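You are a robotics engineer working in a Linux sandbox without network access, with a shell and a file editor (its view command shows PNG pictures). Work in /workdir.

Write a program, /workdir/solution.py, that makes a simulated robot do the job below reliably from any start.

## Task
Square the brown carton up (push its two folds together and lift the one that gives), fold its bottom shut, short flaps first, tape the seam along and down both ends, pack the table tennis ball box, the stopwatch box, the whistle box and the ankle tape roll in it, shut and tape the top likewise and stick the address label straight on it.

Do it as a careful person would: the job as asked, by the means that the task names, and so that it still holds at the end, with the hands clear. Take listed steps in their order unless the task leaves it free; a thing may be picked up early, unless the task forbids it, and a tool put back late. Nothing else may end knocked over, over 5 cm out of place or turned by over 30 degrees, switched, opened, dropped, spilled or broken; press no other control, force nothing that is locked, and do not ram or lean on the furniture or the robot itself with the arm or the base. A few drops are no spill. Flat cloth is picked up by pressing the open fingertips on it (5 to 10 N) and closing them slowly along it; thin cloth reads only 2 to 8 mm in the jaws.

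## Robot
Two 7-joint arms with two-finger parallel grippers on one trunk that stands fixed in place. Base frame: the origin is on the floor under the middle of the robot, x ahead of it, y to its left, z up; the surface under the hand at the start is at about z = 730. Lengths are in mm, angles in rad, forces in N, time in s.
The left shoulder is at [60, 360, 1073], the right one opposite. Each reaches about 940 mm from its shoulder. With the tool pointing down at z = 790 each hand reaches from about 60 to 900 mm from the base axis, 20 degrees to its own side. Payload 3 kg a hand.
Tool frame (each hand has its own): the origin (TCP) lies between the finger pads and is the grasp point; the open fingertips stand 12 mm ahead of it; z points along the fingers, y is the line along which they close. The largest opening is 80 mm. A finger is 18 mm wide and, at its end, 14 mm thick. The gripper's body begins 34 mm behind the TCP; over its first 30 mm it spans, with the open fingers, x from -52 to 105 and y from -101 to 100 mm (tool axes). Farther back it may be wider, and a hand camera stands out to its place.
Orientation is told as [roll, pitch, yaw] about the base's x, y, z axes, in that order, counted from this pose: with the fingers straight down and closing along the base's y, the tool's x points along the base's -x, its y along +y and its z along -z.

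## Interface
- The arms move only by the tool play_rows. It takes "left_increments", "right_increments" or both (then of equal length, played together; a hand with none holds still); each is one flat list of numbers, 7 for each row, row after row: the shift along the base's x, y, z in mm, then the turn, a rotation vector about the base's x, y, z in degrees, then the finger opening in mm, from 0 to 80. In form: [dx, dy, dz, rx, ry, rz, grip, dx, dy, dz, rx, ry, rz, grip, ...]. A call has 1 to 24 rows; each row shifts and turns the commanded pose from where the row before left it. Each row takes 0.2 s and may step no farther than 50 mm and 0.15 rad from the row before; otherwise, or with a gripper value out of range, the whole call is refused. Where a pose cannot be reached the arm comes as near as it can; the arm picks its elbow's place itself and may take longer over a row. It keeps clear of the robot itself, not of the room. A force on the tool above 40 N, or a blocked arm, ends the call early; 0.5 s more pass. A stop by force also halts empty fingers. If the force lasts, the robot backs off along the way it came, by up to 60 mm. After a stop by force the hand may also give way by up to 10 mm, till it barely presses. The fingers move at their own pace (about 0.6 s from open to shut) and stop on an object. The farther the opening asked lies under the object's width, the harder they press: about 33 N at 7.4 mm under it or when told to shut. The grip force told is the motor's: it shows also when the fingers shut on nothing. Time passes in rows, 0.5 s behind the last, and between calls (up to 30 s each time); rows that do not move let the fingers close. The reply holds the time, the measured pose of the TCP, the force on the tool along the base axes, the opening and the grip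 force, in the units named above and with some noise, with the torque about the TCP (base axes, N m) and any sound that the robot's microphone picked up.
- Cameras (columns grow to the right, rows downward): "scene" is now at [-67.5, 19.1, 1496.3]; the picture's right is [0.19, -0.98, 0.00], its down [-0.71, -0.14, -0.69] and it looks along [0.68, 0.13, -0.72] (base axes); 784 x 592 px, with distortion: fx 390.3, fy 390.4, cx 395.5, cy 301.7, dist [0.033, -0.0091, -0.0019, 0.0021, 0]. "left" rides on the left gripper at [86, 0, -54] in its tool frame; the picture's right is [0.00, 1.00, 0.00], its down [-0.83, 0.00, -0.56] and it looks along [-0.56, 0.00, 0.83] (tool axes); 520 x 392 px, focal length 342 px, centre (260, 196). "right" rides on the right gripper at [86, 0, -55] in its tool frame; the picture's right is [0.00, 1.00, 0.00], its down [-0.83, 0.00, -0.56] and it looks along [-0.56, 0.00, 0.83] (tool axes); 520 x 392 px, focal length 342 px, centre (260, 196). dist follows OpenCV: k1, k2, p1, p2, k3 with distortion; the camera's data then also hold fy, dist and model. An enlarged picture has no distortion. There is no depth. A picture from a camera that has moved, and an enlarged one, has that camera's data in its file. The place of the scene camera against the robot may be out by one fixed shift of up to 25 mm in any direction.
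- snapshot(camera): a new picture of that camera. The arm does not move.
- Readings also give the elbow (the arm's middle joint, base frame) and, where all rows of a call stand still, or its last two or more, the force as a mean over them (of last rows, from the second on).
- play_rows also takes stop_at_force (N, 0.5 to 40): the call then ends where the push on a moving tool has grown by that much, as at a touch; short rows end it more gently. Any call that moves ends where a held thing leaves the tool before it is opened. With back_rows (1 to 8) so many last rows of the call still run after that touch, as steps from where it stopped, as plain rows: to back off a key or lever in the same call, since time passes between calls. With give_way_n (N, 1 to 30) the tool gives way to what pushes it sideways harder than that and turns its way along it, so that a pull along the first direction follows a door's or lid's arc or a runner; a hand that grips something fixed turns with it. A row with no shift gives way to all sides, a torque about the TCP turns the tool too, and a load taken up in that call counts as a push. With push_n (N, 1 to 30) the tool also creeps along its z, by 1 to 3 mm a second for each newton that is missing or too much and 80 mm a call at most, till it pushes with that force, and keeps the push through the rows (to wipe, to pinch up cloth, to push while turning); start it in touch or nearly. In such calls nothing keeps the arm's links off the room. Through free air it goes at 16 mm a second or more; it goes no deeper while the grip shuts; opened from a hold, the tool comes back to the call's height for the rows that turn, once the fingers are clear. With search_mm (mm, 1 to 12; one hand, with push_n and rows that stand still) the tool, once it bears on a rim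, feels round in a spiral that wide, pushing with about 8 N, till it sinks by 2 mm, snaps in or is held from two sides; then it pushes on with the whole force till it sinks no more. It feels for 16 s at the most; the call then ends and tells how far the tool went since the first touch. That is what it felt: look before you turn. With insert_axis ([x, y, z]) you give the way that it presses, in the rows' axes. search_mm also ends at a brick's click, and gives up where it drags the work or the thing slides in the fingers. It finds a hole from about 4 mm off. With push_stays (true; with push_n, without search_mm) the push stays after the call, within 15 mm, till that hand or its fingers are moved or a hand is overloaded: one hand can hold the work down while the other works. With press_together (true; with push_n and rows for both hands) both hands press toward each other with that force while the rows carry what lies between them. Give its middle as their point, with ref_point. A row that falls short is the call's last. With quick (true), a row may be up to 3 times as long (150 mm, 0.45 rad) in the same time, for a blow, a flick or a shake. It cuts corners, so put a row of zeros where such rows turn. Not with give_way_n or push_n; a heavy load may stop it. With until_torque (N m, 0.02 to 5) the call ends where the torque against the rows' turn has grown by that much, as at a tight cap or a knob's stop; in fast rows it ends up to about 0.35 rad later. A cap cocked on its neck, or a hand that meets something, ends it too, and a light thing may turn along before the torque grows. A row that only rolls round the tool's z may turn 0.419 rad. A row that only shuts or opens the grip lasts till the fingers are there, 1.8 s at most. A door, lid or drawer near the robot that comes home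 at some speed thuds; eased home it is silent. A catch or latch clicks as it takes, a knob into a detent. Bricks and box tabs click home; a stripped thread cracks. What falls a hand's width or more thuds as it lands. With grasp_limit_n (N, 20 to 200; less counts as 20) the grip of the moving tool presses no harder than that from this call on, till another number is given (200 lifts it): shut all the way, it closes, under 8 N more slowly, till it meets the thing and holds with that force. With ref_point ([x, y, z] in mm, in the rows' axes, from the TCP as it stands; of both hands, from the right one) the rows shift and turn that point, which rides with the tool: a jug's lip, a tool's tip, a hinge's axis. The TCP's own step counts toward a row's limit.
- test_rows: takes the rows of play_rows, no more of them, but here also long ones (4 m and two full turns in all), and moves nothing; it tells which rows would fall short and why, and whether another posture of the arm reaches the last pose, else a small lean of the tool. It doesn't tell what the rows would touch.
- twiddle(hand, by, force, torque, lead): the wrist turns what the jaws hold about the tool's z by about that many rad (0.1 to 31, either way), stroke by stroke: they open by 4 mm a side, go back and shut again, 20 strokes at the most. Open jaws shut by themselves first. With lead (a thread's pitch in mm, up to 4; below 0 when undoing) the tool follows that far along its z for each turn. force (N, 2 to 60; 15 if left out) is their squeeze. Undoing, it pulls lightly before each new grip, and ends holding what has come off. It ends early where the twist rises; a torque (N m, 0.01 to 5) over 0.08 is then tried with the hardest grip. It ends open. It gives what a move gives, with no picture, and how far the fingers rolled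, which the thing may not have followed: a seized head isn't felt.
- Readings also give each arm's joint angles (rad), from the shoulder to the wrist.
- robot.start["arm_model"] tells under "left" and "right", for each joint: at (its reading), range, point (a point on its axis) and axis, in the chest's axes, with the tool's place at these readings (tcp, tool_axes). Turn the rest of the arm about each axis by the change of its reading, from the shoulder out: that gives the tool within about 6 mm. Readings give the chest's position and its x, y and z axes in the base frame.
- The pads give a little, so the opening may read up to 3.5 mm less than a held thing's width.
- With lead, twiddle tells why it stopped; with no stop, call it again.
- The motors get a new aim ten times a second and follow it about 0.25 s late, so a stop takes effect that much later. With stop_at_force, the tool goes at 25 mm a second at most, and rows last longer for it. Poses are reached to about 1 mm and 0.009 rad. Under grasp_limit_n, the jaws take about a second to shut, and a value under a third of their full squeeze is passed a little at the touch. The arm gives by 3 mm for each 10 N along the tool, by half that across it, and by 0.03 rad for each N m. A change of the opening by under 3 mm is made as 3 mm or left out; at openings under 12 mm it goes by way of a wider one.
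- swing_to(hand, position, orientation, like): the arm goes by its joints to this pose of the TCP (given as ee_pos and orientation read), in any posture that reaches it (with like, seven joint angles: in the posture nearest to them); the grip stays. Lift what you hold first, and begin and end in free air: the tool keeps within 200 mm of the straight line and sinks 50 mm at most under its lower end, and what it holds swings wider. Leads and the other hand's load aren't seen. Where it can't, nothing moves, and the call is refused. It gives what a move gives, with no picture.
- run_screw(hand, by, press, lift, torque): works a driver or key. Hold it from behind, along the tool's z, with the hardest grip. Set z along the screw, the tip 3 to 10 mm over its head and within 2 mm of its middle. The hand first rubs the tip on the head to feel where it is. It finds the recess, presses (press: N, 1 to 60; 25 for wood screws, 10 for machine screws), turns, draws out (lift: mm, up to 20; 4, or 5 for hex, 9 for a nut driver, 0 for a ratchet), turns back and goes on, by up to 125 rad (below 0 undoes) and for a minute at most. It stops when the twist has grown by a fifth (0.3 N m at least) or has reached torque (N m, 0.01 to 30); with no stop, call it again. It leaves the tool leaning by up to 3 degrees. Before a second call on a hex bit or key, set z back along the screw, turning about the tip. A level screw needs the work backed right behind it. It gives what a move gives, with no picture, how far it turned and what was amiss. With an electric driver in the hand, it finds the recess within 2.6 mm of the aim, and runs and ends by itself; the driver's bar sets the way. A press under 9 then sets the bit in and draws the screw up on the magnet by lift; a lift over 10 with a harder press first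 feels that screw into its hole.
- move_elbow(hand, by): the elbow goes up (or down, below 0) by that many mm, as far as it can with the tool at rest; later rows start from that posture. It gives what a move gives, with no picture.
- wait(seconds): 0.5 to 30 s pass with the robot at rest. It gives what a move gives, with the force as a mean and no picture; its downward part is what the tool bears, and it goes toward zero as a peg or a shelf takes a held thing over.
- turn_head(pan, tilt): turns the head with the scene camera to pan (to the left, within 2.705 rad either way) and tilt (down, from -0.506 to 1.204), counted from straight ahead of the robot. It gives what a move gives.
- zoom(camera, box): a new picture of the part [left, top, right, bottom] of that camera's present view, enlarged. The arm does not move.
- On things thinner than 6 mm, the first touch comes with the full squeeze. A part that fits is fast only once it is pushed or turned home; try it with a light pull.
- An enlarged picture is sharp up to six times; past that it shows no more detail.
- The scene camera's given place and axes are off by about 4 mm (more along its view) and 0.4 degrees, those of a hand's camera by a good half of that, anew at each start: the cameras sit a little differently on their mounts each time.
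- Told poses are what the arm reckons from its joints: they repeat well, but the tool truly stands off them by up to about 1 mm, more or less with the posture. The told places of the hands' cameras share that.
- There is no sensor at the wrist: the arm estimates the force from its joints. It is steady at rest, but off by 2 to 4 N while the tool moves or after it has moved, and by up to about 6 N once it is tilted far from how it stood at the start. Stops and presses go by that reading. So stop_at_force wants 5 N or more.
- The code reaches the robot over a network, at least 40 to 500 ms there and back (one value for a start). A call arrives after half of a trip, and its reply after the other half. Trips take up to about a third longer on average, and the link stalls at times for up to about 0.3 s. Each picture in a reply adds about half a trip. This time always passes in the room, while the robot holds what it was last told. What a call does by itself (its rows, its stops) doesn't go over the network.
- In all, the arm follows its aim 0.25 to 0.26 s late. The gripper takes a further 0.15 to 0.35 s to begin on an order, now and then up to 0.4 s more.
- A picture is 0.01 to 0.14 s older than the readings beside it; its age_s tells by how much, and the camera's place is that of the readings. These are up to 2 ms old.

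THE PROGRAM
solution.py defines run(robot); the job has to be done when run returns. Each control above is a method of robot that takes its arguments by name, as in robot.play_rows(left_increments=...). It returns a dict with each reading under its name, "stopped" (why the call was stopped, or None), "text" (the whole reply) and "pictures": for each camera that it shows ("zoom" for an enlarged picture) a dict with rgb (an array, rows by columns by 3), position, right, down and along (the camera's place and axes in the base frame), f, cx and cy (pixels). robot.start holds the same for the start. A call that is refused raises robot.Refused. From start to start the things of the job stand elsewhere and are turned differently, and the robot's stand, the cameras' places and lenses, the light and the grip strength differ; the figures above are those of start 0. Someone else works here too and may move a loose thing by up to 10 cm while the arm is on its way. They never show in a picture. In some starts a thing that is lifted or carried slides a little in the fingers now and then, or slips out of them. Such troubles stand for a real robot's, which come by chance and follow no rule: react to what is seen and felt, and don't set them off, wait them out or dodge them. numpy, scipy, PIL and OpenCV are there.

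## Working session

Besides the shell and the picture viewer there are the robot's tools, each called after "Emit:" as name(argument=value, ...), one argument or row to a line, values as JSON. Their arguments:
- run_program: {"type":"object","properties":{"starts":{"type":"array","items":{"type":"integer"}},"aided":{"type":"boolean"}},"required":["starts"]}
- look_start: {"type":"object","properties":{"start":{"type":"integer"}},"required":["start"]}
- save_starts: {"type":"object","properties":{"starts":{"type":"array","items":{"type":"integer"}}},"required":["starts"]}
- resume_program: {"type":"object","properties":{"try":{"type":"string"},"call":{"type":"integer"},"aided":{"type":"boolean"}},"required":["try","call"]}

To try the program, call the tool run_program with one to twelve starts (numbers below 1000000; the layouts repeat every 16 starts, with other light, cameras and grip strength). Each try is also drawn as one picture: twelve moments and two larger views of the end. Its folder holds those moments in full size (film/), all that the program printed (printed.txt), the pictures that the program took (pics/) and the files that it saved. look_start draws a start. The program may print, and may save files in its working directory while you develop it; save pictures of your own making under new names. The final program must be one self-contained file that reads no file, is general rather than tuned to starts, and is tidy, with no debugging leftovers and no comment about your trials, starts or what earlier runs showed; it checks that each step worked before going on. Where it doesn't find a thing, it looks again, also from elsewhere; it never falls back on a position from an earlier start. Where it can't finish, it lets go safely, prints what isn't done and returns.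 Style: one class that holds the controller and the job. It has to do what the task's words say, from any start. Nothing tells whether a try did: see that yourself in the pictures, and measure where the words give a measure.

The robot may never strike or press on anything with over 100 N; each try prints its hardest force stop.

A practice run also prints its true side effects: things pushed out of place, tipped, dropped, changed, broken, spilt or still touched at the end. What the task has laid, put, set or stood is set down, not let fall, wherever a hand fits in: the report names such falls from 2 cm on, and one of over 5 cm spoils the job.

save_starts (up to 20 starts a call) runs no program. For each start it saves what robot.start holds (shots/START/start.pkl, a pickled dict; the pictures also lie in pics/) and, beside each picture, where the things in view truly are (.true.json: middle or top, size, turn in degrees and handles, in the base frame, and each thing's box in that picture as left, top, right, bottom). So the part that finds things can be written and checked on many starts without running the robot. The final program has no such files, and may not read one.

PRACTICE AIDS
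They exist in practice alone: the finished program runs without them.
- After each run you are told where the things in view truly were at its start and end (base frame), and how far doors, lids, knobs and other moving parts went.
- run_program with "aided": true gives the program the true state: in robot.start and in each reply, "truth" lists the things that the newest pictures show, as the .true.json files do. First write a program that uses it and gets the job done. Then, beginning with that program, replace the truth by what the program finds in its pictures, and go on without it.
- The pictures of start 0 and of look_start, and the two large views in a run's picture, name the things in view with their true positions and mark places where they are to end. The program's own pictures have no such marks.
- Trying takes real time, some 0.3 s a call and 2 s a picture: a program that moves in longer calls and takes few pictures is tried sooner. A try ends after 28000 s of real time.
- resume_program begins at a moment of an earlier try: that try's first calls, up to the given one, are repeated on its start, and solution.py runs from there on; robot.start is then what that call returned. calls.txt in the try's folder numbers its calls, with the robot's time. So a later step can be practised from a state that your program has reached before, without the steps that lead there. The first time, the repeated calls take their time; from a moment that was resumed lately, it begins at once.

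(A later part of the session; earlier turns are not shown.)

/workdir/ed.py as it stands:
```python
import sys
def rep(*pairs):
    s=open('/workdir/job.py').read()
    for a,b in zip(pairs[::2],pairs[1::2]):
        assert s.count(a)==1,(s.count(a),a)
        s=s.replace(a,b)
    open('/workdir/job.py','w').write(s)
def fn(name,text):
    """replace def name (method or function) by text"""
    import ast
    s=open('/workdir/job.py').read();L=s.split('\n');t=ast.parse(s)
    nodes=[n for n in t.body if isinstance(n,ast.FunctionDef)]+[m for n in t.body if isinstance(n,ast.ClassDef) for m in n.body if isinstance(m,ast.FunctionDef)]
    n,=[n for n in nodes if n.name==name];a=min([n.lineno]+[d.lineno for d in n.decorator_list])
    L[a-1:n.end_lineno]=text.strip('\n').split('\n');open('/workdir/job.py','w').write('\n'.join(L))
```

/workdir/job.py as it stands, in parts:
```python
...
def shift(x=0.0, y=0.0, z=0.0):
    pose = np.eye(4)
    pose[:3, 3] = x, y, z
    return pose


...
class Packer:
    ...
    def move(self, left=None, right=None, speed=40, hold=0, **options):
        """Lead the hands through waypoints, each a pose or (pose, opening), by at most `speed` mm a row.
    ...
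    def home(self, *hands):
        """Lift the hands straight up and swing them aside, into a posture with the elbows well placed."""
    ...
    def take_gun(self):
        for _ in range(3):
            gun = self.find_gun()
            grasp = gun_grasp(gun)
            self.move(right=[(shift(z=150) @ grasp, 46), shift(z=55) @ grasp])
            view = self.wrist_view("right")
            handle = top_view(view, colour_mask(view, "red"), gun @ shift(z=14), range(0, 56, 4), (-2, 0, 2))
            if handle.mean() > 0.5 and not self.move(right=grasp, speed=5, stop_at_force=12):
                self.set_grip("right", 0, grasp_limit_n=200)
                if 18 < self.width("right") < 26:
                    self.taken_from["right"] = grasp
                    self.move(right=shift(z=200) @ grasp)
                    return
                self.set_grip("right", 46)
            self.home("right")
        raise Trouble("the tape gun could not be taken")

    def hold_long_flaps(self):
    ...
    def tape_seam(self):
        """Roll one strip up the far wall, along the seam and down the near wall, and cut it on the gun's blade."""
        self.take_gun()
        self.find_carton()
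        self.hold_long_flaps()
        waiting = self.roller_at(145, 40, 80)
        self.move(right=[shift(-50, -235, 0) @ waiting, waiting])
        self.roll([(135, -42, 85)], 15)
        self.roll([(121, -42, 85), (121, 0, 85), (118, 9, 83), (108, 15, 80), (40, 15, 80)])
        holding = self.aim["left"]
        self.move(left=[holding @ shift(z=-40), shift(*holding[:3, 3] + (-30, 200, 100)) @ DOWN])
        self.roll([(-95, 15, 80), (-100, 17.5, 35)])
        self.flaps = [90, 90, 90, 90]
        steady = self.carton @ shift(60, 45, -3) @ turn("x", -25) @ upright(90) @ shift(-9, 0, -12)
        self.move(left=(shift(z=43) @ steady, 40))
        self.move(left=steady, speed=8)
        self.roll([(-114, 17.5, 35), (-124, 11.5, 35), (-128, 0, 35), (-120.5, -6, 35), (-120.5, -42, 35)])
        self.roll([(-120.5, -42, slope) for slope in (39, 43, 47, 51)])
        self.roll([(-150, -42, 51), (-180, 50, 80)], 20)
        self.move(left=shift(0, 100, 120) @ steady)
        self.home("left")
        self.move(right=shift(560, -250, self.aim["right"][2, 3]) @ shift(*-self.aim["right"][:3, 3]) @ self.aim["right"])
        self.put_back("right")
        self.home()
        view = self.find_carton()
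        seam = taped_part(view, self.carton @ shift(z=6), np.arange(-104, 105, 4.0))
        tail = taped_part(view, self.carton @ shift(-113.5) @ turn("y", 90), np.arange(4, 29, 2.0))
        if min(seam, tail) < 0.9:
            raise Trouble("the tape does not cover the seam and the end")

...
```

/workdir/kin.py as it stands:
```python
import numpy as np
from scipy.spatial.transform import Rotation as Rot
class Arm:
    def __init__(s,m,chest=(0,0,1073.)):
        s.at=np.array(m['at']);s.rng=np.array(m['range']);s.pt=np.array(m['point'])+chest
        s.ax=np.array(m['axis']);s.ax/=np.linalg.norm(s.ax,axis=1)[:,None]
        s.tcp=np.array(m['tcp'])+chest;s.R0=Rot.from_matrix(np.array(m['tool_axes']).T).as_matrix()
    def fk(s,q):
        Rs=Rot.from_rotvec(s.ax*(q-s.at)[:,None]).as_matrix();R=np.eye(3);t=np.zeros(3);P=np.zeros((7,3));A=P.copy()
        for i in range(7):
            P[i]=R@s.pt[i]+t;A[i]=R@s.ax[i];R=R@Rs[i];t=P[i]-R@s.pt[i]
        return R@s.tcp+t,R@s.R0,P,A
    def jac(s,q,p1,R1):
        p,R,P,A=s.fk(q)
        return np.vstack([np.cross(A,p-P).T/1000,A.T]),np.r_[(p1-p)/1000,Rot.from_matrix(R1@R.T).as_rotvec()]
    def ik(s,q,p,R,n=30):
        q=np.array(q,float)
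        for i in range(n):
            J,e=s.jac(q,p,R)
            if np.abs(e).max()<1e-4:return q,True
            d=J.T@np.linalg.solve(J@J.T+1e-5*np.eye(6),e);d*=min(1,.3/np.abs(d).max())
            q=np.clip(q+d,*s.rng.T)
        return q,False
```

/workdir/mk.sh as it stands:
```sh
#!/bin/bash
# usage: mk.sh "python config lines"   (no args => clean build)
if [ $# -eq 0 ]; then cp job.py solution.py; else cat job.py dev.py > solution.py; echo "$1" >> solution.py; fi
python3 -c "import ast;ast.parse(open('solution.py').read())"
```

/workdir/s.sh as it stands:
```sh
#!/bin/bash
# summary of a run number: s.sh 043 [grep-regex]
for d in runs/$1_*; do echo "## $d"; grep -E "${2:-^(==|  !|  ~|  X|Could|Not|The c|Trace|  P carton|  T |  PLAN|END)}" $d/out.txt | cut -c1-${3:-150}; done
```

```bash
cd /workdir && cat dev.py
```

```text
# ---------------- development only ----------------
import pickle, traceback, time, sys, os, glob
np.set_printoptions(suppress=True, linewidth=200)
def print(*a): open('out.txt','a').write(' '.join(map(str,a))+'\n')
_fit_pose=fit_pose;LAST={}
def fit_pose(*a,**k):
    LAST['prev']=LAST.get('fit');LAST['fit']=_fit_pose(*a,**k);return LAST['fit']
_taped=taped_part
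def taped_part(*a):
    r=_taped(*a);print('  taped',round(r,2));return r
class Stop(Exception): pass
class Spy:
    def __init__(s,r):
        s.r=r;s.start=r.start;s.Refused=r.Refused;s.T={};s.at={};s.home={};s.now={};s.n=0;s.t=r.start.get('t');s.note(r.start)
    def note(s,x):
        if x.get('truth'):
            s.now={t['name']:t for t in x['truth']};s.T.update(s.now)
            for n,t in s.now.items():
                if 'carton' in n or 'plug' in n or 'lead' in n: continue
                c=np.array(t['centre']);o=s.at.setdefault(n,c);h=s.home.setdefault(n,c)
                if np.abs(c-o).max()>2.5 and np.abs(o-h).max()<110 and abs(c[2]-h[2])<25 and np.abs(c-h).max()<130: print(f'  ~ c{s.n}',n,'moved',f0(c-o),'t',t.get('tilt'));s.at[n]=c
        s.t=x.get('t',s.t)
    def __getattr__(s,name):
        def call(**k):
            s.n+=1;x=getattr(s.r,name)(**k);s.note(x)
            extra=[l for l in x['text'].split('\n') if not l.startswith(('t:','left_','right_','chest','head','left joints','right joints','truth','stops so far','hardest press'))]
            if extra and name not in('zoom','snapshot','move_elbow'): print(f'  ! c{s.n}',' | '.join(extra).replace('the force on the tool ','').replace('the commanded pose','cp')[:170])
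            return x
        return call
def f1(v): return '('+','.join(f'{x:.1f}' for x in v)+')'
def f0(v): return '('+','.join(f'{x:.0f}' for x in v)+')'
def err(P,T,sym=360):
    D=np.linalg.inv(T)@P;return f1([D[0,3],D[1,3],(yaw_of(D)+sym/2)%sym-sym/2])
def true_carton(T):
    t=T.get('brown carton')
    if not t: return None
    yaw=(t['yaw']+45)%180-45;P=placed(*t['centre'],yaw);o=T.get('brown carton back wall');sh=0
    if o:
        d=local(P,o['centre']);sh=np.degrees(np.arctan(d[0]/d[1]));return P@shift(d[0]/2,d[1]/2,47),sh
    return P@shift(0,-81.75,47),None
class Dev(Packer):
    def move(s,left=None,right=None,**k):
        f=sys._getframe(1)
        while f.f_code.co_name in('move_both','roll','set_grip','carry'): f=f.f_back
        try: return Packer.move(s,left,right,**k)
        finally:
            for h,p in zip(HANDS,(left,right)):
                if p is None: continue
                T=s.tool(h);x=''
                if h=='right' and h in s.taken_from: x='Tq'+str(s.state['right_torque'])
                print(f'    {h[0].upper()} {f.f_code.co_name}:{f.f_lineno} c{s.robot.n}',f0(T[:3,3]),'e',f1((T-s.aim[h])[:3,3]),'F',f0(s.state[h+'_force']),'w',s.width(h),'ey',round(s.state[h+'_elbow'][1]),'q',f1(s.state[h+'_joint angles']),x)
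            if f.f_code.co_name in WATCH: s.peek()
    def peek(s,half=300):
        if s.scene is None: return
        s.look(s.carton[:3,3] if s.carton is not None else (560,0,780),half);s.truth()
        g=s.robot.now.get('red tape gun')
        if g and 'right' in s.taken_from: G=s.tool('right')@np.linalg.inv(gun_grasp(np.eye(4)));print('  G gun in hand',f0(local(G,g['handles'][0])),f0(local(G,g['centre'])-(93,17,0)),'ff',s.state['right_finger_force'])
    def truth(s):
        T=s.robot.now;o=[];c=true_carton(T)
        for n,t in sorted(T.items()):
            if 'now' in t and ('flap' in n and 2.5<abs(t['now']) and abs(t['now']-90)>.9 or 'left wall' in n and abs(t['now']-90)>1.5): o.append(''.join(w[0] for w in n.split()[2:])+f"={t['now']:.0f}")
            elif c and n in [g.name for g in GOODS]+['address label'] and np.abs(local(c[0],t['centre'])[:2]).max()<125: o.append(f"{n[:4]}{f0([*local(c[0],t['centre'])[:2],t['foot_top_z'][0]])}y{(t['yaw']-yaw_of(c[0]))%180-90:.0f}t{t['tilt']}")
        print('  T',c and f0([*c[0][:3,3],yaw_of(c[0])]),'t',T.get('brown carton',{}).get('tilt'),*o)
    def find(s,name,*a,**k):
        P=None
        try:
            P=Packer.find(s,name,*a,**k);return P
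        finally:
            T=s.robot.T;e=''
            try:
                if name=='flat carton': e=err(P,placed(*T['brown carton left wall']['centre'][:2],730,T['brown carton inside']['yaw'])@shift(110))
                elif name=='tape gun': t=T['red tape gun'];e=err(P@shift(50),placed(*t['handles'][0],t['yaw'])@shift(50))
                else: t=T[name];e=err(P,placed(*t['centre'],t['yaw']+90*('label' in name)),180)+f" z{t['foot_top_z'][0]} t{t['tilt']}"
            except Exception: pass
            print('  P',name,None if P is None else f0([*P[:2,3],yaw_of(P)]),f"s{LAST['fit'].score:.2f}",'err',e)
    def still_there(s,*a):
        r=Packer.still_there(s,*a);print('  P still',r,f"{LAST['prev'].score:.2f} {LAST['fit'].score:.2f}");return r
    def find_carton(s,*a,**k):
        g=(s.carton,list(s.flaps));s.keep=[]
        try: return Packer.find_carton(s,*a,**k)
        finally:
            c=true_carton(s.robot.now);f=LAST['fit']
            print(f'  P carton c{s.robot.n} s{f.score:.2f}',f0([*f.pose[:2,3],yaw_of(f.pose)]),'err',c and err(f.pose,c[0],180),f'shear {f.shear:.1f}/{c and c[1] and round(c[1],1)}',s.flaps,'WIDE'*(len(s.keep)>1));s.truth()
            pickle.dump(dict(guess=g,args=(a,k),views=[tuple(v._replace(rgb=cv2.imencode('.png',v.rgb)[1])) for v in s.keep],truth=s.robot.now,n=s.robot.n),open('carton.pkl','ab'));s.keep=[]
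    def look(s,*a,**k):
        v=Packer.look(s,*a,**k);s.keep=getattr(s,'keep',[])[-3:]+[v];return v
    def roomiest(s,places,pairs_at,*a):
        P=Packer.roomiest(s,places,pairs_at,*a);pts=s.obstacle_points()
        print('  PLAN',f0([*P[:2,3],yaw_of(P)]),'front',s.front,'room',[f0([hand_clearance(pts,*w) for w in pair]) for pair in pairs_at(P)]);return P
    def key(s): return np.r_[s.state['left_ee_pos'],s.state['right_ee_pos'],s.state['t']]
    def attempt(s,name,step):
        if s.skip and name!=s.skip or ONLY and not any(k in name for k in ONLY): return True
        s.skip=None
        if UNTIL and UNTIL in name: raise Stop
        if s.robot.n and s.cur!=name:
            s.state=s.robot.wait(seconds=.5)
            pickle.dump((s.key(),name,s.robot.n,{k:({getattr(a,'name',a):b for a,b in v.items()} if k=='obstacles' else v) for k,v in vars(s).items() if k not in('robot','state','keep','skip','cur')}),open('stage.pkl','ab'))
        s.cur=name
        print(f'== {name} c{s.robot.n} t{s.robot.t} real{time.time()-T0:.0f}')
        def wrapped():
            try: step()
            except Exception:
                print('  X',' < '.join(f'{f.name}:{f.lineno}' for f in traceback.extract_tb(sys.exc_info()[2])[1:-2][::-1]));s.peek(420);raise
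        ok=Packer.attempt(s,name,wrapped)
        s.fails+=not ok
        if s.fails>FAILS: raise Stop
        return ok
def run(robot):
    global T0;T0=time.time()
    d=Dev(Spy(robot));d.skip=d.cur=None;d.fails=0
    if robot.start['t']>1:
        best=(3,)
        for fn in sorted(glob.glob('/workdir/runs/*/stage.pkl')):
            f=open(fn,'rb')
            try:
                while 1:
                    x=pickle.load(f);e=np.abs(x[0]-d.key()).max()
                    if e<best[0]: best=(e,x)
            except Exception: pass
        _,d.skip,d.robot.n,st=best[1];vars(d).update(st);d.cur=d.skip;d.fails=0
        d.obstacles={{g.name:g for g in GOODS}.get(a,a):b for a,b in d.obstacles.items()}
    try: main(d)
    except Stop: print('STOP')
    except Exception: print(traceback.format_exc()[-700:])
    print(f'END t{d.robot.t} real{time.time()-T0:.0f}')
def main(d): d.work()
WATCH=();ONLY=();UNTIL=None;FAILS=9
```

```bash
cd /workdir && python3 - <<'E'
from ed import *
rep("""                    self.move(right=shift(z=200) @ grasp)
                    return
""","""                    self.home("right")
                    return
""",
"[(121, -42, 85), (121, 0, 85), (118, 9, 83), (108, 15, 80), (40, 15, 80)]","[(120, -42, 85), (120, 0, 85), (117.5, 9, 83), (108, 15.5, 80), (40, 15.5, 80)]",
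"[(-95, 15, 80), (-100, 17.5, 35)]","[(-95, 15.5, 80), (-100, 17.5, 35)]")
E
cat t9.py; cat fake.py | head -70
```

```text
from fake import *
for n,x,y,yaw in((20,549,-58,26),(16,580,-25,20),(28,615,-50,15),(28,615,0,17)):
    r,d=dry(n,x,y,yaw);print(n,yaw)
    for z in(908,829):
        r.tag=z;d.carton=placed(x,y,z,yaw);d.flaps=[0]*4
        d.fold_short_flaps();d.fold_long_flaps();d.tape_seam()
        if z==908:d.turn_over()
    try:d.stick_label()
    except TypeError:pass
    r.report()
"""kinematic dry run of job.py: joint margins per function"""
import job,sys,pickle,collections
from job import *
from kin import Arm
np.set_printoptions(suppress=True,precision=2,linewidth=200)
st=pickle.load(open('shots/4/start.pkl','rb'));TT=pickle.load(open('TT.pkl','rb'))
class Fake:
    Refused=KeyError
    def __init__(s):
        s.A={h:Arm(st['arm_model'][h]) for h in HANDS};s.q={h:np.array(st[h+'_joint angles']) for h in HANDS};s.g={h:80 for h in HANDS}
        s.P={h:list(s.A[h].fk(s.q[h])[:2]) for h in HANDS};s.log=collections.defaultdict(list);s.w={h:0 for h in HANDS};s.start=s.rd();s.tag=''
    def rd(s):
        o=dict(text='heard: rip snap',stopped=None)
        for h in HANDS:
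            p,R=s.P[h];o[h+'_ee_pos']=p;o[h+'_orientation']=Rotation.from_matrix(R@DOWN[:3,:3]).as_euler('xyz');o[h+'_gripper_width']=max(s.g[h],s.w[h])
            o[h+'_elbow']=s.A[h].fk(s.q[h])[2][3];o[h+'_force']=o[h+'_torque']=np.zeros(3);o[h+'_finger_force']=30
        return o
    def play_rows(s,**k):
        f=sys._getframe(1)
        while f.f_code.co_name in('move_both','roll','set_grip','carry','move','play'): f=f.f_back
        for h in HANDS:
            for r in np.reshape(k.get(h+'_increments',[]),(-1,7)):
                s.P[h]=[s.P[h][0]+r[:3],Rotation.from_rotvec(r[3:6],degrees=True).as_matrix()@s.P[h][1]];s.g[h]=r[6]
                s.q[h],ok=s.A[h].ik(s.q[h],*s.P[h]);s.log[s.tag,f.f_code.co_name,h[0]].append([*s.q[h],s.A[h].fk(s.q[h])[2][3][1],not ok,f.f_lineno])
        return s.rd()
    def swing_to(s,hand,position,orientation,like):
        s.P[hand]=[np.array(position),Rotation.from_euler('xyz',orientation).as_matrix()@DOWN[:3,:3]];s.q[hand]=s.A[hand].ik(like,*s.P[hand])[0];return s.rd()
    def move_elbow(s,hand,by):
        A=s.A[hand];z0=A.fk(s.q[hand])[2][3][2]
        for i in range(60):
            q=s.q[hand];n=np.linalg.svd(A.jac(q,*s.P[hand])[0])[2][-1];z=A.fk(q)[2][3][2]
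            c=[A.ik(q+d*n,*s.P[hand])[0] for d in(.05,-.05)];b=max(c,key=lambda q:np.sign(by)*A.fk(q)[2][3][2]);zb=A.fk(b)[2][3][2]
            if (zb-z)*np.sign(by)<.8 or abs(zb-z0)>abs(by): break
            s.q[hand]=b
        return s.rd()
    def report(s,all=False):
        for k,v in s.log.items():
            v=np.array(v);lo,hi=v.min(0),v.max(0);w=[]
            for name,val,lim,i in(('q3',np.abs(v[:,2]),2.2,2),('q4',v[:,3],2.86,3),('-q4',-v[:,3],-.7,3),('q5',np.abs(v[:,4]),2.6,4),('-q6',-v[:,5],.3,5),('q7',v[:,6],1.65,6),('-q7',-v[:,6],3.3,6),('ey',v[:,7],430,7),('FAIL',v[:,8],.5,8)):
                if val.max()>lim: w.append(f'{name}={val.max():.2f}@{int(v[val.argmax(),9])}')
            if w or all: print('  ',*k,*w)
class Dry(Packer):
    def find_carton(s,*a,**k): pass
    def wrist_view(s,h): pass
    def take_gun(s):
        g=gun_grasp(s.gun);s.move(right=[shift(z=150)@g,g,shift(z=200)@g]);s.taken_from['right']=g
    def find_label(s): return s.label
def dry(n,x,y,yaw):
    job.SEAM_YAW=yaw;job.taped_part=lambda *a:1
    r=Fake();d=Dry(r);T=TT[n];g=T['red tape gun'];d.gun=placed(*g['handles'][0],g['yaw']);l=T['address label'];d.label=placed(*l['centre'],l['yaw']+90);d.site=placed(x,y,908,yaw)
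    d.home();return r,d
```

```bash
cd /workdir && sed -i "s/s.move(right=\[shift(z=150)@g,g,shift(z=200)@g\]);s.taken_from\['right'\]=g/s.move(right=[shift(z=150)@g,g]);s.home('right');s.taken_from['right']=g/" fake.py && python3 t9.py && ./mk.sh "FAILS=0;WATCH=('tape_seam',)"
```

```text
20 26
   908 take_gun r q4=2.98@46 -q6=0.43@46
   908 home r q4=2.98@501 -q6=0.31@501
   908 tape_seam r q4=2.90@923
   908 put_back r q4=2.98@516 -q6=0.47@517
   829 home r q4=2.98@501 -q6=0.31@501
   829 take_gun r q4=2.98@46 -q6=0.43@46
   829 hold_long_flaps l q7=1.81@897
   829 tape_seam r q4=2.87@923
   829 tape_seam l q7=1.78@917
   829 put_back r q4=2.98@516 -q6=0.47@517
16 20
   908 fold_short_flaps r q7=1.76@817
   908 tape_seam r q4=2.89@923
   829 fold_short_flaps r q7=1.72@817
   829 hold_long_flaps l q7=1.67@897
28 15
   908 fold_short_flaps r q7=1.78@817
   829 fold_short_flaps r q7=1.74@817
28 17
   908 fold_short_flaps r q7=1.83@817
   908 fold_long_flaps r q7=1.71@849
   829 fold_short_flaps r q7=1.79@817
   829 fold_long_flaps r q7=1.68@849
```

Emit:
run_program(
  starts=[20,28,31,22],
  aided=true,
)

```text
start 20: the program ran to its end; ended at 271 s after 153 calls; force stops 0; side effects: none; picture: runs/050_start20/film.png
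truly, at the start (base frame, mm): table tennis ball box middle [324.0, 408.0, 761.0], turned 85.0 degrees; brown carton inside top [365.0, 136.0, 813.0], turned -94.0 degrees; stopwatch box middle [408.0, 445.0, 755.0], turned 85.0 degrees; whistle box middle [393.0, 336.0, 754.0], turned 85.0 degrees; ankle tape roll middle [469.0, 359.0, 759.0], turned 85.0 degrees; address label middle [589.0, 260.0, 805.0], turned -70.0 degrees; gear board middle [399.0, 401.0, 735.0], turned 85.0 degrees; yellow plug middle [563.0, 514.0, 737.0], turned 90.0 degrees; blue plug middle [563.0, 486.0, 737.0], turned 90.0 degrees; yellow plug middle [563.0, 546.0, 737.0], turned 90.0 degrees; red plug middle [563.0, 574.0, 737.0], turned 90.0 degrees; blue plug middle [563.0, 454.0, 737.0], turned 90.0 degrees; red plug middle [563.0, 606.0, 737.0], turned 90.0 degrees; brown carton left top flap middle [499.0, 158.0, 738.0], turned to 0.0 degrees (shut 90.0, open 0.0); brown carton front top flap middle [501.0, 127.0, 732.0], turned to 0.0 degrees (shut 90.0, open 0.0); brown carton back top flap middle [491.0, -32.0, 741.0], turned to 0.0 degrees (shut 90.0, open 0.0)
truly, at the end (base frame, mm): brown carton middle [516.0, 50.0, 861.0], turned -152.0 degrees; table tennis ball box middle [324.0, 408.0, 761.0], turned 85.0 degrees; brown carton inside top [554.0, -22.0, 906.0], turned -152.0 degrees; stopwatch box middle [408.0, 445.0, 755.0], turned 85.0 degrees; whistle box middle [393.0, 336.0, 754.0], turned 85.0 degrees; ankle tape roll middle [469.0, 359.0, 759.0], turned 85.0 degrees; address label middle [589.0, 260.0, 805.0], turned -70.0 degrees; red tape gun middle [469.0, -338.0, 769.0], turned 4.0 degrees; brown carton right bottom flap middle [491.0, -55.0, 908.0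], turned to 90.0 degrees (shut 90.0, open 0.0); brown carton right wall middle [456.0, -74.0, 861.0], turned to 90.1 degrees (shut 90.0, open 0.0); brown carton back bottom flap middle [574.0, -58.0, 912.0], turned to 90.3 degrees (shut 90.0, open 0.0); tape gun board middle [478.0, -341.0, 735.0], turned -86.0 degrees; brown carton back wall middle [593.0, -94.0, 861.0], turned to 89.9 degrees (shut 90.0, open 0.0); gear board middle [399.0, 401.0, 735.0], turned 85.0 degrees; label feeder middle [613.0, 269.0, 767.0], turned -70.0 degrees; brown carton front bottom flap middle [535.0, 14.0, 912.0], turned to 90.3 degrees (shut 90.0, open 0.0)
truly, parts that move: brown carton left top flap turns from 90 (shut) to 0 (open) degrees: 0 at the start, 0 to 0 on the way, -0 at the end; brown carton front top flap turns from 90 (shut) to 0 (open) degrees: 0 at the start, -0.1 to 1.9 on the way, 1.9 at the end; brown carton back top flap turns from 90 (shut) to 0 (open) degrees: 0 at the start, 0 to 3.9 on the way, 0.7 at the end; brown carton left wall turns from 90 (shut) to 0 (open) degrees: 2 at the start, 2 to 135 on the way, 90.1 at the end; brown carton back wall turns from 90 (shut) to 0 (open) degrees: 178 at the start, 45 to 178 on the way, 89.9 at the end; brown carton left bottom flap turns from 90 (shut) to 0 (open) degrees: 0 at the start, 0 to 123.9 on the way, 90 at the end; brown carton front bottom flap turns from 90 (shut) to 0 (open) degrees: 0 at the start, -0.9 to 90.3 on the way, 90.3 at the end; brown carton back bottom flap turns from 90 (shut) to 0 (open) degrees: 0 at the start, -4.6 to 90.3 on the way, 90.3 at the end

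start 28: the program ran to its end; ended at 118 s after 65 calls; force stops 0; side effects: none; picture: runs/050_start28/film.png
truly, at the start (base frame, mm): brown carton middle [673.0, 5.0, 732.0], turned -99.0 degrees; table tennis ball box middle [733.0, 260.0, 761.0], turned -90.0 degrees; brown carton inside top [629.0, 12.0, 813.0], turned -99.0 degrees; stopwatch box middle [653.0, 215.0, 755.0], turned -90.0 degrees; whistle box middle [658.0, 325.0, 754.0], turned -90.0 degrees; ankle tape roll middle [584.0, 295.0, 759.0], turned -90.0 degrees; address label middle [842.0, 264.0, 805.0], turned -96.0 degrees; brown carton back bottom flap middle [559.0, -139.0, 741.0], turned to 0.0 degrees (shut 90.0, open 0.0); brown carton right bottom flap middle [558.0, -169.0, 735.0], turned to -0.0 degrees (shut 90.0, open 0.0); brown carton back wall middle [649.0, -153.0, 741.0], turned to 178.0 degrees (shut 90.0, open 0.0); brown carton back top flap middle [740.0, -166.0, 741.0], turned to 0.0 degrees (shut 90.0, open 0.0); brown carton front bottom flap middle [583.0, 19.0, 732.0], turned to 0.0 degrees (shut 90.0, open 0.0); brown carton left bottom flap middle [591.0, 48.0, 738.0], turned to 0.0 degrees (shut 90.0, open 0.0); brown carton left wall middle [678.0, 35.0, 738.0], turned to 2.0 degrees (shut 90.0, open 0.0); red tape gun middle [717.0, -372.0, 769.0], turned -9.0 degrees; brown carton front top flap middle [763.0, -8.0, 732.0], turned to 0.0 degrees (shut 90.0, open 0.0)
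truly, at the end (base frame, mm): brown carton middle [611.0, 27.0, 837.0], turned -90.0 degrees; table tennis ball box middle [733.0, 260.0, 761.0], turned -90.0 degrees; stopwatch box middle [627.0, 199.0, 755.0], turned -88.0 degrees; whistle box middle [658.0, 325.0, 754.0], turned -90.0 degrees; ankle tape roll middle [584.0, 295.0, 759.0], turned -90.0 degrees; address label middle [842.0, 264.0, 805.0], turned -96.0 degrees; brown carton back bottom flap middle [520.0, -137.0, 839.0], turned to 0.0 degrees (shut 90.0, open 0.0); brown carton left bottom flap middle [524.0, -21.0, 944.0], turned to 0.0 degrees (shut 90.0, open 0.0); brown carton back wall middle [611.0, -137.0, 839.0], turned to 108.2 degrees (shut 90.0, open 0.0); brown carton left wall middle [611.0, -21.0, 945.0], turned to 71.8 degrees (shut 90.0, open 0.0); brown carton front bottom flap middle [520.0, 27.0, 837.0], turned to 0.0 degrees (shut 90.0, open 0.0); brown carton back top flap middle [703.0, -137.0, 839.0], turned to 0.0 degrees (shut 90.0, open 0.0); gear board middle [658.0, 260.0, 735.0], turned -90.0 degrees; brown carton left top flap middle [699.0, -21.0, 944.0], turned to 0.0 degrees (shut 90.0, open 0.0); red tape gun middle [717.0, -372.0, 769.0], turned -9.0 degrees; brown carton right bottom flap middle [524.0, -89.0, 732.0], turned to 0.7 degrees (shut 90.0, open 0.0)
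truly, parts that move: brown carton back bottom flap turns from 90 (shut) to 0 (open) degrees: 0 at the start, 0 to 0 on the way, 0 at the end; brown carton right bottom flap turns from 90 (shut) to 0 (open) degrees: -0 at the start, -0 to 0.8 on the way, 0.7 at the end; brown carton back wall turns from 90 (shut) to 0 (open) degrees: 178 at the start, 45 to 178 on the way, 108.2 at the end; brown carton back top flap turns from 90 (shut) to 0 (open) degrees: 0 at the start, 0 to 0 on the way, 0 at the end; brown carton front bottom flap turns from 90 (shut) to 0 (open) degrees: 0 at the start, 0 to 0 on the way, 0 at the end; brown carton left bottom flap turns from 90 (shut) to 0 (open) degrees: 0 at the start, 0 to 0 on the way, 0 at the end; brown carton left wall turns from 90 (shut) to 0 (open) degrees: 2 at the start, 2 to 135 on the way, 71.8 at the end; brown carton front top flap turns from 90 (shut) to 0 (open) degrees: 0 at the start, 0 to 1.3 on the way, 1.3 at the end

start 31: the program ran to its end; ended at 444 s after 238 calls; force stops 0; side effects: none; picture: runs/050_start31/film.png
truly, at the start (base frame, mm): table tennis ball box middle [465.0, 288.0, 761.0], turned -90.0 degrees; brown carton inside top [414.0, 56.0, 813.0], turned -90.0 degrees; stopwatch box middle [385.0, 243.0, 755.0], turned -90.0 degrees; whistle box middle [390.0, 353.0, 754.0], turned -90.0 degrees; ankle tape roll middle [316.0, 322.0, 759.0], turned -90.0 degrees; address label middle [608.0, 295.0, 805.0], turned -75.0 degrees; brown carton back wall middle [458.0, -104.0, 741.0], turned to 178.0 degrees (shut 90.0, open 0.0); brown carton back top flap middle [549.0, -104.0, 741.0], turned to 0.0 degrees (shut 90.0, open 0.0); brown carton back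 bottom flap middle [367.0, -104.0, 741.0], turned to 0.0 degrees (shut 90.0, open 0.0); brown carton left wall middle [458.0, 86.0, 738.0], turned to 2.0 degrees (shut 90.0, open 0.0); brown carton front top flap middle [550.0, 55.0, 732.0], turned to 0.0 degrees (shut 90.0, open 0.0); blue plug middle [563.0, 454.0, 737.0], turned 90.0 degrees; blue plug middle [563.0, 486.0, 737.0], turned 90.0 degrees; brown carton left top flap middle [546.0, 86.0, 738.0], turned to 0.0 degrees (shut 90.0, open 0.0); yellow plug middle [563.0, 514.0, 737.0], turned 90.0 degrees; brown carton front bottom flap middle [367.0, 56.0, 732.0], turned to 0.0 degrees (shut 90.0, open 0.0)
truly, at the end (base frame, mm): brown carton middle [516.0, 47.0, 782.0], turned 28.0 degrees; table tennis ball box middle [539.0, -49.0, 758.0], turned -52.0 degrees; stopwatch box middle [384.0, 265.0, 755.0], turned -90.0 degrees; whistle box middle [390.0, 375.0, 754.0], turned -90.0 degrees; ankle tape roll middle [316.0, 345.0, 759.0], turned -90.0 degrees; address label middle [609.0, 300.0, 805.0], turned -80.0 degrees; red tape gun middle [469.0, -313.0, 769.0], turned 2.0 degrees; brown carton left top flap middle [455.0, -77.0, 870.0], turned to -0.2 degrees (shut 90.0, open 0.0); brown carton back top flap middle [593.0, -99.0, 874.0], turned to -1.5 degrees (shut 90.0, open 0.0); tape gun board middle [477.0, -317.0, 735.0], turned -89.0 degrees; gear board middle [390.0, 310.0, 735.0], turned -90.0 degrees; brown carton front top flap middle [516.0, 48.0, 874.0], turned to -1.4 degrees (shut 90.0, open 0.0); label feeder middle [633.0, 302.0, 767.0], turned -75.0 degrees; blue plug middle [563.0, 454.0, 737.0], turned 90.0 degrees; brown carton left wall middle [455.0, -77.0, 782.0], turned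 to 90.1 degrees (shut 90.0, open 0.0); blue plug middle [563.0, 486.0, 737.0], turned 90.0 degrees
truly, parts that move: brown carton back wall turns from 90 (shut) to 0 (open) degrees: 178 at the start, 45 to 178 on the way, 89.9 at the end; brown carton back top flap turns from 90 (shut) to 0 (open) degrees: 0 at the start, -7.1 to 3.7 on the way, -1.5 at the end; brown carton back bottom flap turns from 90 (shut) to 0 (open) degrees: 0 at the start, -4.6 to 90.3 on the way, 90.2 at the end; brown carton left wall turns from 90 (shut) to 0 (open) degrees: 2 at the start, 2 to 135 on the way, 90.1 at the end; brown carton front top flap turns from 90 (shut) to 0 (open) degrees: 0 at the start, -1.5 to 1.7 on the way, -1.4 at the end; brown carton left top flap turns from 90 (shut) to 0 (open) degrees: 0 at the start, -0.2 to 0 on the way, -0.2 at the end; brown carton front bottom flap turns from 90 (shut) to 0 (open) degrees: 0 at the start, -1.7 to 90.3 on the way, 90.2 at the end; brown carton left bottom flap turns from 90 (shut) to 0 (open) degrees: 0 at the start, 0 to 123.6 on the way, 89.9 at the end

start 22: the program ran to its end; ended at 91 s after 65 calls; force stops 0; side effects: none; picture: runs/050_start22/film.png
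truly, at the start (base frame, mm): brown carton middle [555.0, 57.0, 732.0], turned -71.0 degrees; table tennis ball box middle [627.0, 344.0, 761.0], turned -99.0 degrees; brown carton inside top [512.0, 43.0, 813.0], turned -71.0 degrees; stopwatch box middle [541.0, 312.0, 755.0], turned -99.0 degrees; whistle box middle [563.0, 420.0, 754.0], turned -99.0 degrees; ankle tape roll middle [485.0, 402.0, 759.0], turned -99.0 degrees; address label middle [759.0, 338.0, 805.0], turned -110.0 degrees; brown carton back bottom flap middle [521.0, -124.0, 741.0], turned to 0.0 degrees (shut 90.0, open 0.0); brown carton front bottom flap middle [468.0, 27.0, 732.0], turned to 0.0 degrees (shut 90.0, open 0.0); gear board middle [553.0, 356.0, 735.0], turned -99.0 degrees; brown carton back wall middle [607.0, -94.0, 741.0], turned to 178.0 degrees (shut 90.0, open 0.0); brown carton left bottom flap middle [462.0, 57.0, 738.0], turned to 0.0 degrees (shut 90.0, open 0.0); brown carton left wall middle [545.0, 86.0, 738.0], turned to 2.0 degrees (shut 90.0, open 0.0); brown carton back top flap middle [694.0, -64.0, 741.0], turned to 0.0 degrees (shut 90.0, open 0.0); blue plug middle [713.0, 504.0, 737.0], turned 90.0 degrees; blue plug middle [713.0, 536.0, 737.0], turned 90.0 degrees
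truly, at the end (base frame, mm): brown carton middle [582.0, 96.0, 842.0], turned -89.0 degrees; table tennis ball box middle [627.0, 344.0, 761.0], turned -99.0 degrees; brown carton inside top [539.0, 14.0, 856.0], turned -89.0 degrees; stopwatch box middle [541.0, 312.0, 755.0], turned -99.0 degrees; whistle box middle [563.0, 420.0, 754.0], turned -99.0 degrees; ankle tape roll middle [485.0, 402.0, 759.0], turned -99.0 degrees; address label middle [759.0, 338.0, 805.0], turned -110.0 degrees; brown carton left bottom flap middle [496.0, 31.0, 952.0], turned to 0.0 degrees (shut 90.0, open 0.0); brown carton front bottom flap middle [491.0, 94.0, 842.0], turned to 0.0 degrees (shut 90.0, open 0.0); brown carton left wall middle [583.0, 33.0, 952.0], turned to 80.1 degrees (shut 90.0, open 0.0); brown carton back bottom flap middle [494.0, -70.0, 842.0], turned to -0.0 degrees (shut 90.0, open 0.0); gear board middle [553.0, 356.0, 735.0], turned -99.0 degrees; red tape gun middle [615.0, -327.0, 769.0], turned 6.0 degrees; brown carton back wall middle [586.0, -68.0, 842.0], turned to 99.9 degrees (shut 90.0, open 0.0); tape gun board middle [622.0, -332.0, 735.0], turned -84.0 degrees; brown carton left top flap middle [671.0, 35.0, 952.0], turned to 0.0 degrees (shut 90.0, open 0.0)
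truly, parts that move: brown carton back bottom flap turns from 90 (shut) to 0 (open) degrees: 0 at the start, 0 to 0 on the way, -0 at the end; brown carton front bottom flap turns from 90 (shut) to 0 (open) degrees: 0 at the start, 0 to 0 on the way, 0 at the end; brown carton back wall turns from 90 (shut) to 0 (open) degrees: 178 at the start, 45 to 178 on the way, 99.9 at the end; brown carton left bottom flap turns from 90 (shut) to 0 (open) degrees: 0 at the start, 0 to 0 on the way, 0 at the end; brown carton left wall turns from 90 (shut) to 0 (open) degrees: 2 at the start, 2 to 135 on the way, 80.1 at the end; brown carton back top flap turns from 90 (shut) to 0 (open) degrees: 0 at the start, 0 to 0 on the way, 0 at the end; brown carton front top flap turns from 90 (shut) to 0 (open) degrees: 0 at the start, 0 to 1.3 on the way, 1.3 at the end; brown carton left top flap turns from 90 (shut) to 0 (open) degrees: 0 at the start, 0 to 0 on the way, 0 at the end
```

```bash
cd /workdir && ./s.sh 050 '^(==|  !|  ~|  X|Could|Not|The c|Trace|  PLAN|END|  taped|  G|  P still)' 140
```

```text
## runs/050_start20
== look the table over c0 t0.0 real0
  PLAN (558,-20,26) front 258.0 room ['(40,42)', '(53,75)', '(66,80)', '(92,60)', '(100,66)', '(100,58)', '(24,48)']
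== square the carton up c32 t33.2 real31
  PLAN (434,-14,-90) front 258.0 room ['(17,13)', '(29,42)']
  PLAN (573,-70,0) front 258.0 room ['(88,88)', '(30,30)', '(11,6)', '(15,22)']
== set the carton straight for its bottom c62 t93.9 real102
== fold the short bottom flaps c73 t116.8 real130
== fold the long bottom flaps c87 t146.9 real164
== tape the bottom c104 t185.1 real202
  G gun in hand (2,-0,1) (2,0,-1) ff 21.3
  G gun in hand (1,-0,1) (2,-0,-1) ff 20.9
  ! c120 heard: rip, rip
  G gun in hand (1,0,1) (2,0,1) ff 20.8
  G gun in hand (2,1,0) (2,0,-0) ff 20.7
  ! c124 heard: rip, rip, rip, rip
  ! c125 heard: rip, rip
  G gun in hand (-2,0,-0) (-1,0,-1) ff 21.3
  G gun in hand (-2,-0,-0) (-1,-0,-1) ff 21.0
  G gun in hand (-2,-0,0) (-1,-0,-1) ff 21.4
  G gun in hand (-2,2,1) (-1,-1,0) ff 20.8
  ! c133 heard: snap
  G gun in hand (-1,3,0) (0,-1,0) ff 20.9
  G gun in hand (-1,-0,-0) (-0,-0,-0) ff 21.7
  G gun in hand (-0,-0,-1) (-0,-1,-0) ff 20.7
  G gun in hand (-0,0,-0) (1,0,-1) ff 20.6
  ~ c144 red tape gun moved (-2,0,23) t 1
  ~ c145 red tape gun moved (0,-1,-22) t 0
  taped 1.0
  taped 0.0
  X 
Could not tape the bottom: the tape does not cover the seam and the end
END t271.0 real337
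## runs/050_start22
== look the table over c0 t0.0 real0
  PLAN (585,-20,21) front 406.0 room ['(70,34)', '(100,52)', '(100,66)', '(89,38)', '(100,49)', '(100,57)', '(54,18)']
== square the carton up c32 t30.8 real33
  PLAN (558,-6,-90) front 406.0 room ['(15,15)', '(16,54)']
  PLAN (570,-4,0) front 406.0 room ['(100,96)', '(47,40)', '(19,19)', '(43,24)']
  X call:1149 < home:505 < square_up:773
Could not square the carton up: it found no way there; nothing moved
END t90.8 real99
## runs/050_start28
== look the table over c0 t0.0 real0
  PLAN (614,-44,15) front 510.0 room ['(15,43)', '(84,78)', '(89,88)', '(62,61)', '(100,78)', '(100,79)', '(50,29)']
== square the carton up c31 t42.9 real37
  PLAN (698,-62,-90) front 510.0 room ['(7,7)', '(16,37)']
  PLAN (614,-88,0) front 510.0 room ['(100,94)', '(57,39)', '(16,20)', '(49,36)']
  ~ c44 stopwatch box moved (-26,-16,0) t 0
  X square_up:775
Could not square the carton up: the carton is not to be seen standing as it should
END t118.0 real123
## runs/050_start31
== look the table over c0 t0.0 real0
  PLAN (556,-20,27) front 256.0 room ['(24,26)', '(76,57)', '(77,71)', '(64,60)', '(87,54)', '(85,47)', '(33,36)']
== square the carton up c32 t36.8 real33
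  PLAN (396,-22,-90) front 256.0 room ['(-5,-2)', '(15,48)']
  ~ c47 table tennis ball box moved (0,22,0) t 0
  ~ c47 stopwatch box moved (0,22,0) t 0
  ~ c47 whistle box moved (0,22,0) t 0
  ~ c47 ankle tape roll moved (0,23,0) t 0
  ~ c47 red tape gun moved (4,-14,0) t 0
  ~ c49 tape gun board moved (5,-13,0) t 0
  ~ c51 gear board moved (0,22,0) t 0
  PLAN (556,-20,27) front 256.0 room ['(45,29)', '(76,61)', '(94,72)', '(75,60)', '(96,56)', '(88,49)', '(38,40)']
  PLAN (396,-14,-90) front 256.0 room ['(7,7)', '(16,48)']
  PLAN (571,-28,0) front 256.0 room ['(92,85)', '(30,39)', '(8,7)', '(14,23)']
  ~ c89 address label moved (1,5,0) t 0
== set the carton straight for its bottom c95 t152.4 real170
== fold the short bottom flaps c106 t177.0 real199
== fold the long bottom flaps c120 t209.6 real231
== tape the bottom c137 t250.3 real272
  G gun in hand (-1,-0,1) (0,1,-0) ff 24.0
  G gun in hand (-0,0,1) (1,-0,-1) ff 24.0
  ! c153 heard: rip, rip, rip
  G gun in hand (-1,-0,1) (-0,-0,0) ff 24.0
  G gun in hand (-0,-0,0) (-0,0,-1) ff 24.1
  ! c157 heard: rip, rip, rip, rip
  ! c158 heard: rip
  G gun in hand (-2,-0,0) (-1,-0,-1) ff 23.9
  G gun in hand (-1,-0,0) (-1,-0,-1) ff 23.6
  G gun in hand (-2,-0,0) (-1,-0,-1) ff 24.3
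  ! c164 heard: rip
  G gun in hand (-1,1,0) (-1,-1,-0) ff 23.4
  ! c166 heard: rip, snap
  G gun in hand (-2,1,1) (-0,-1,-0) ff 23.6
  G gun in hand (-1,1,1) (-1,0,0) ff 24.0
  G gun in hand (-1,-0,0) (0,-1,-0) ff 23.9
  G gun in hand (-1,1,0) (0,-0,-1) ff 24.4
  taped 1.0
  taped 1.0
== turn the carton over c184 t336.2 real403
== pack the table tennis ball box c195 t365.2 real434
  P still True 0.63 0.63
  ! c211 stopped in row 5 (left hand): changed by as much as was asked; cp now lies on the row's line, as far along as the tool got
== pack the stopwatch box c216 t403.9 real479
  P still True 0.57 0.57
  ! c228 stopped in row 6 (left hand): changed by as much as was asked; cp now lies on the row's line, as far along as the tool got
  X 
Could not pack the stopwatch box: the stopwatch box did not get down into the carton
END t443.5 real530
```

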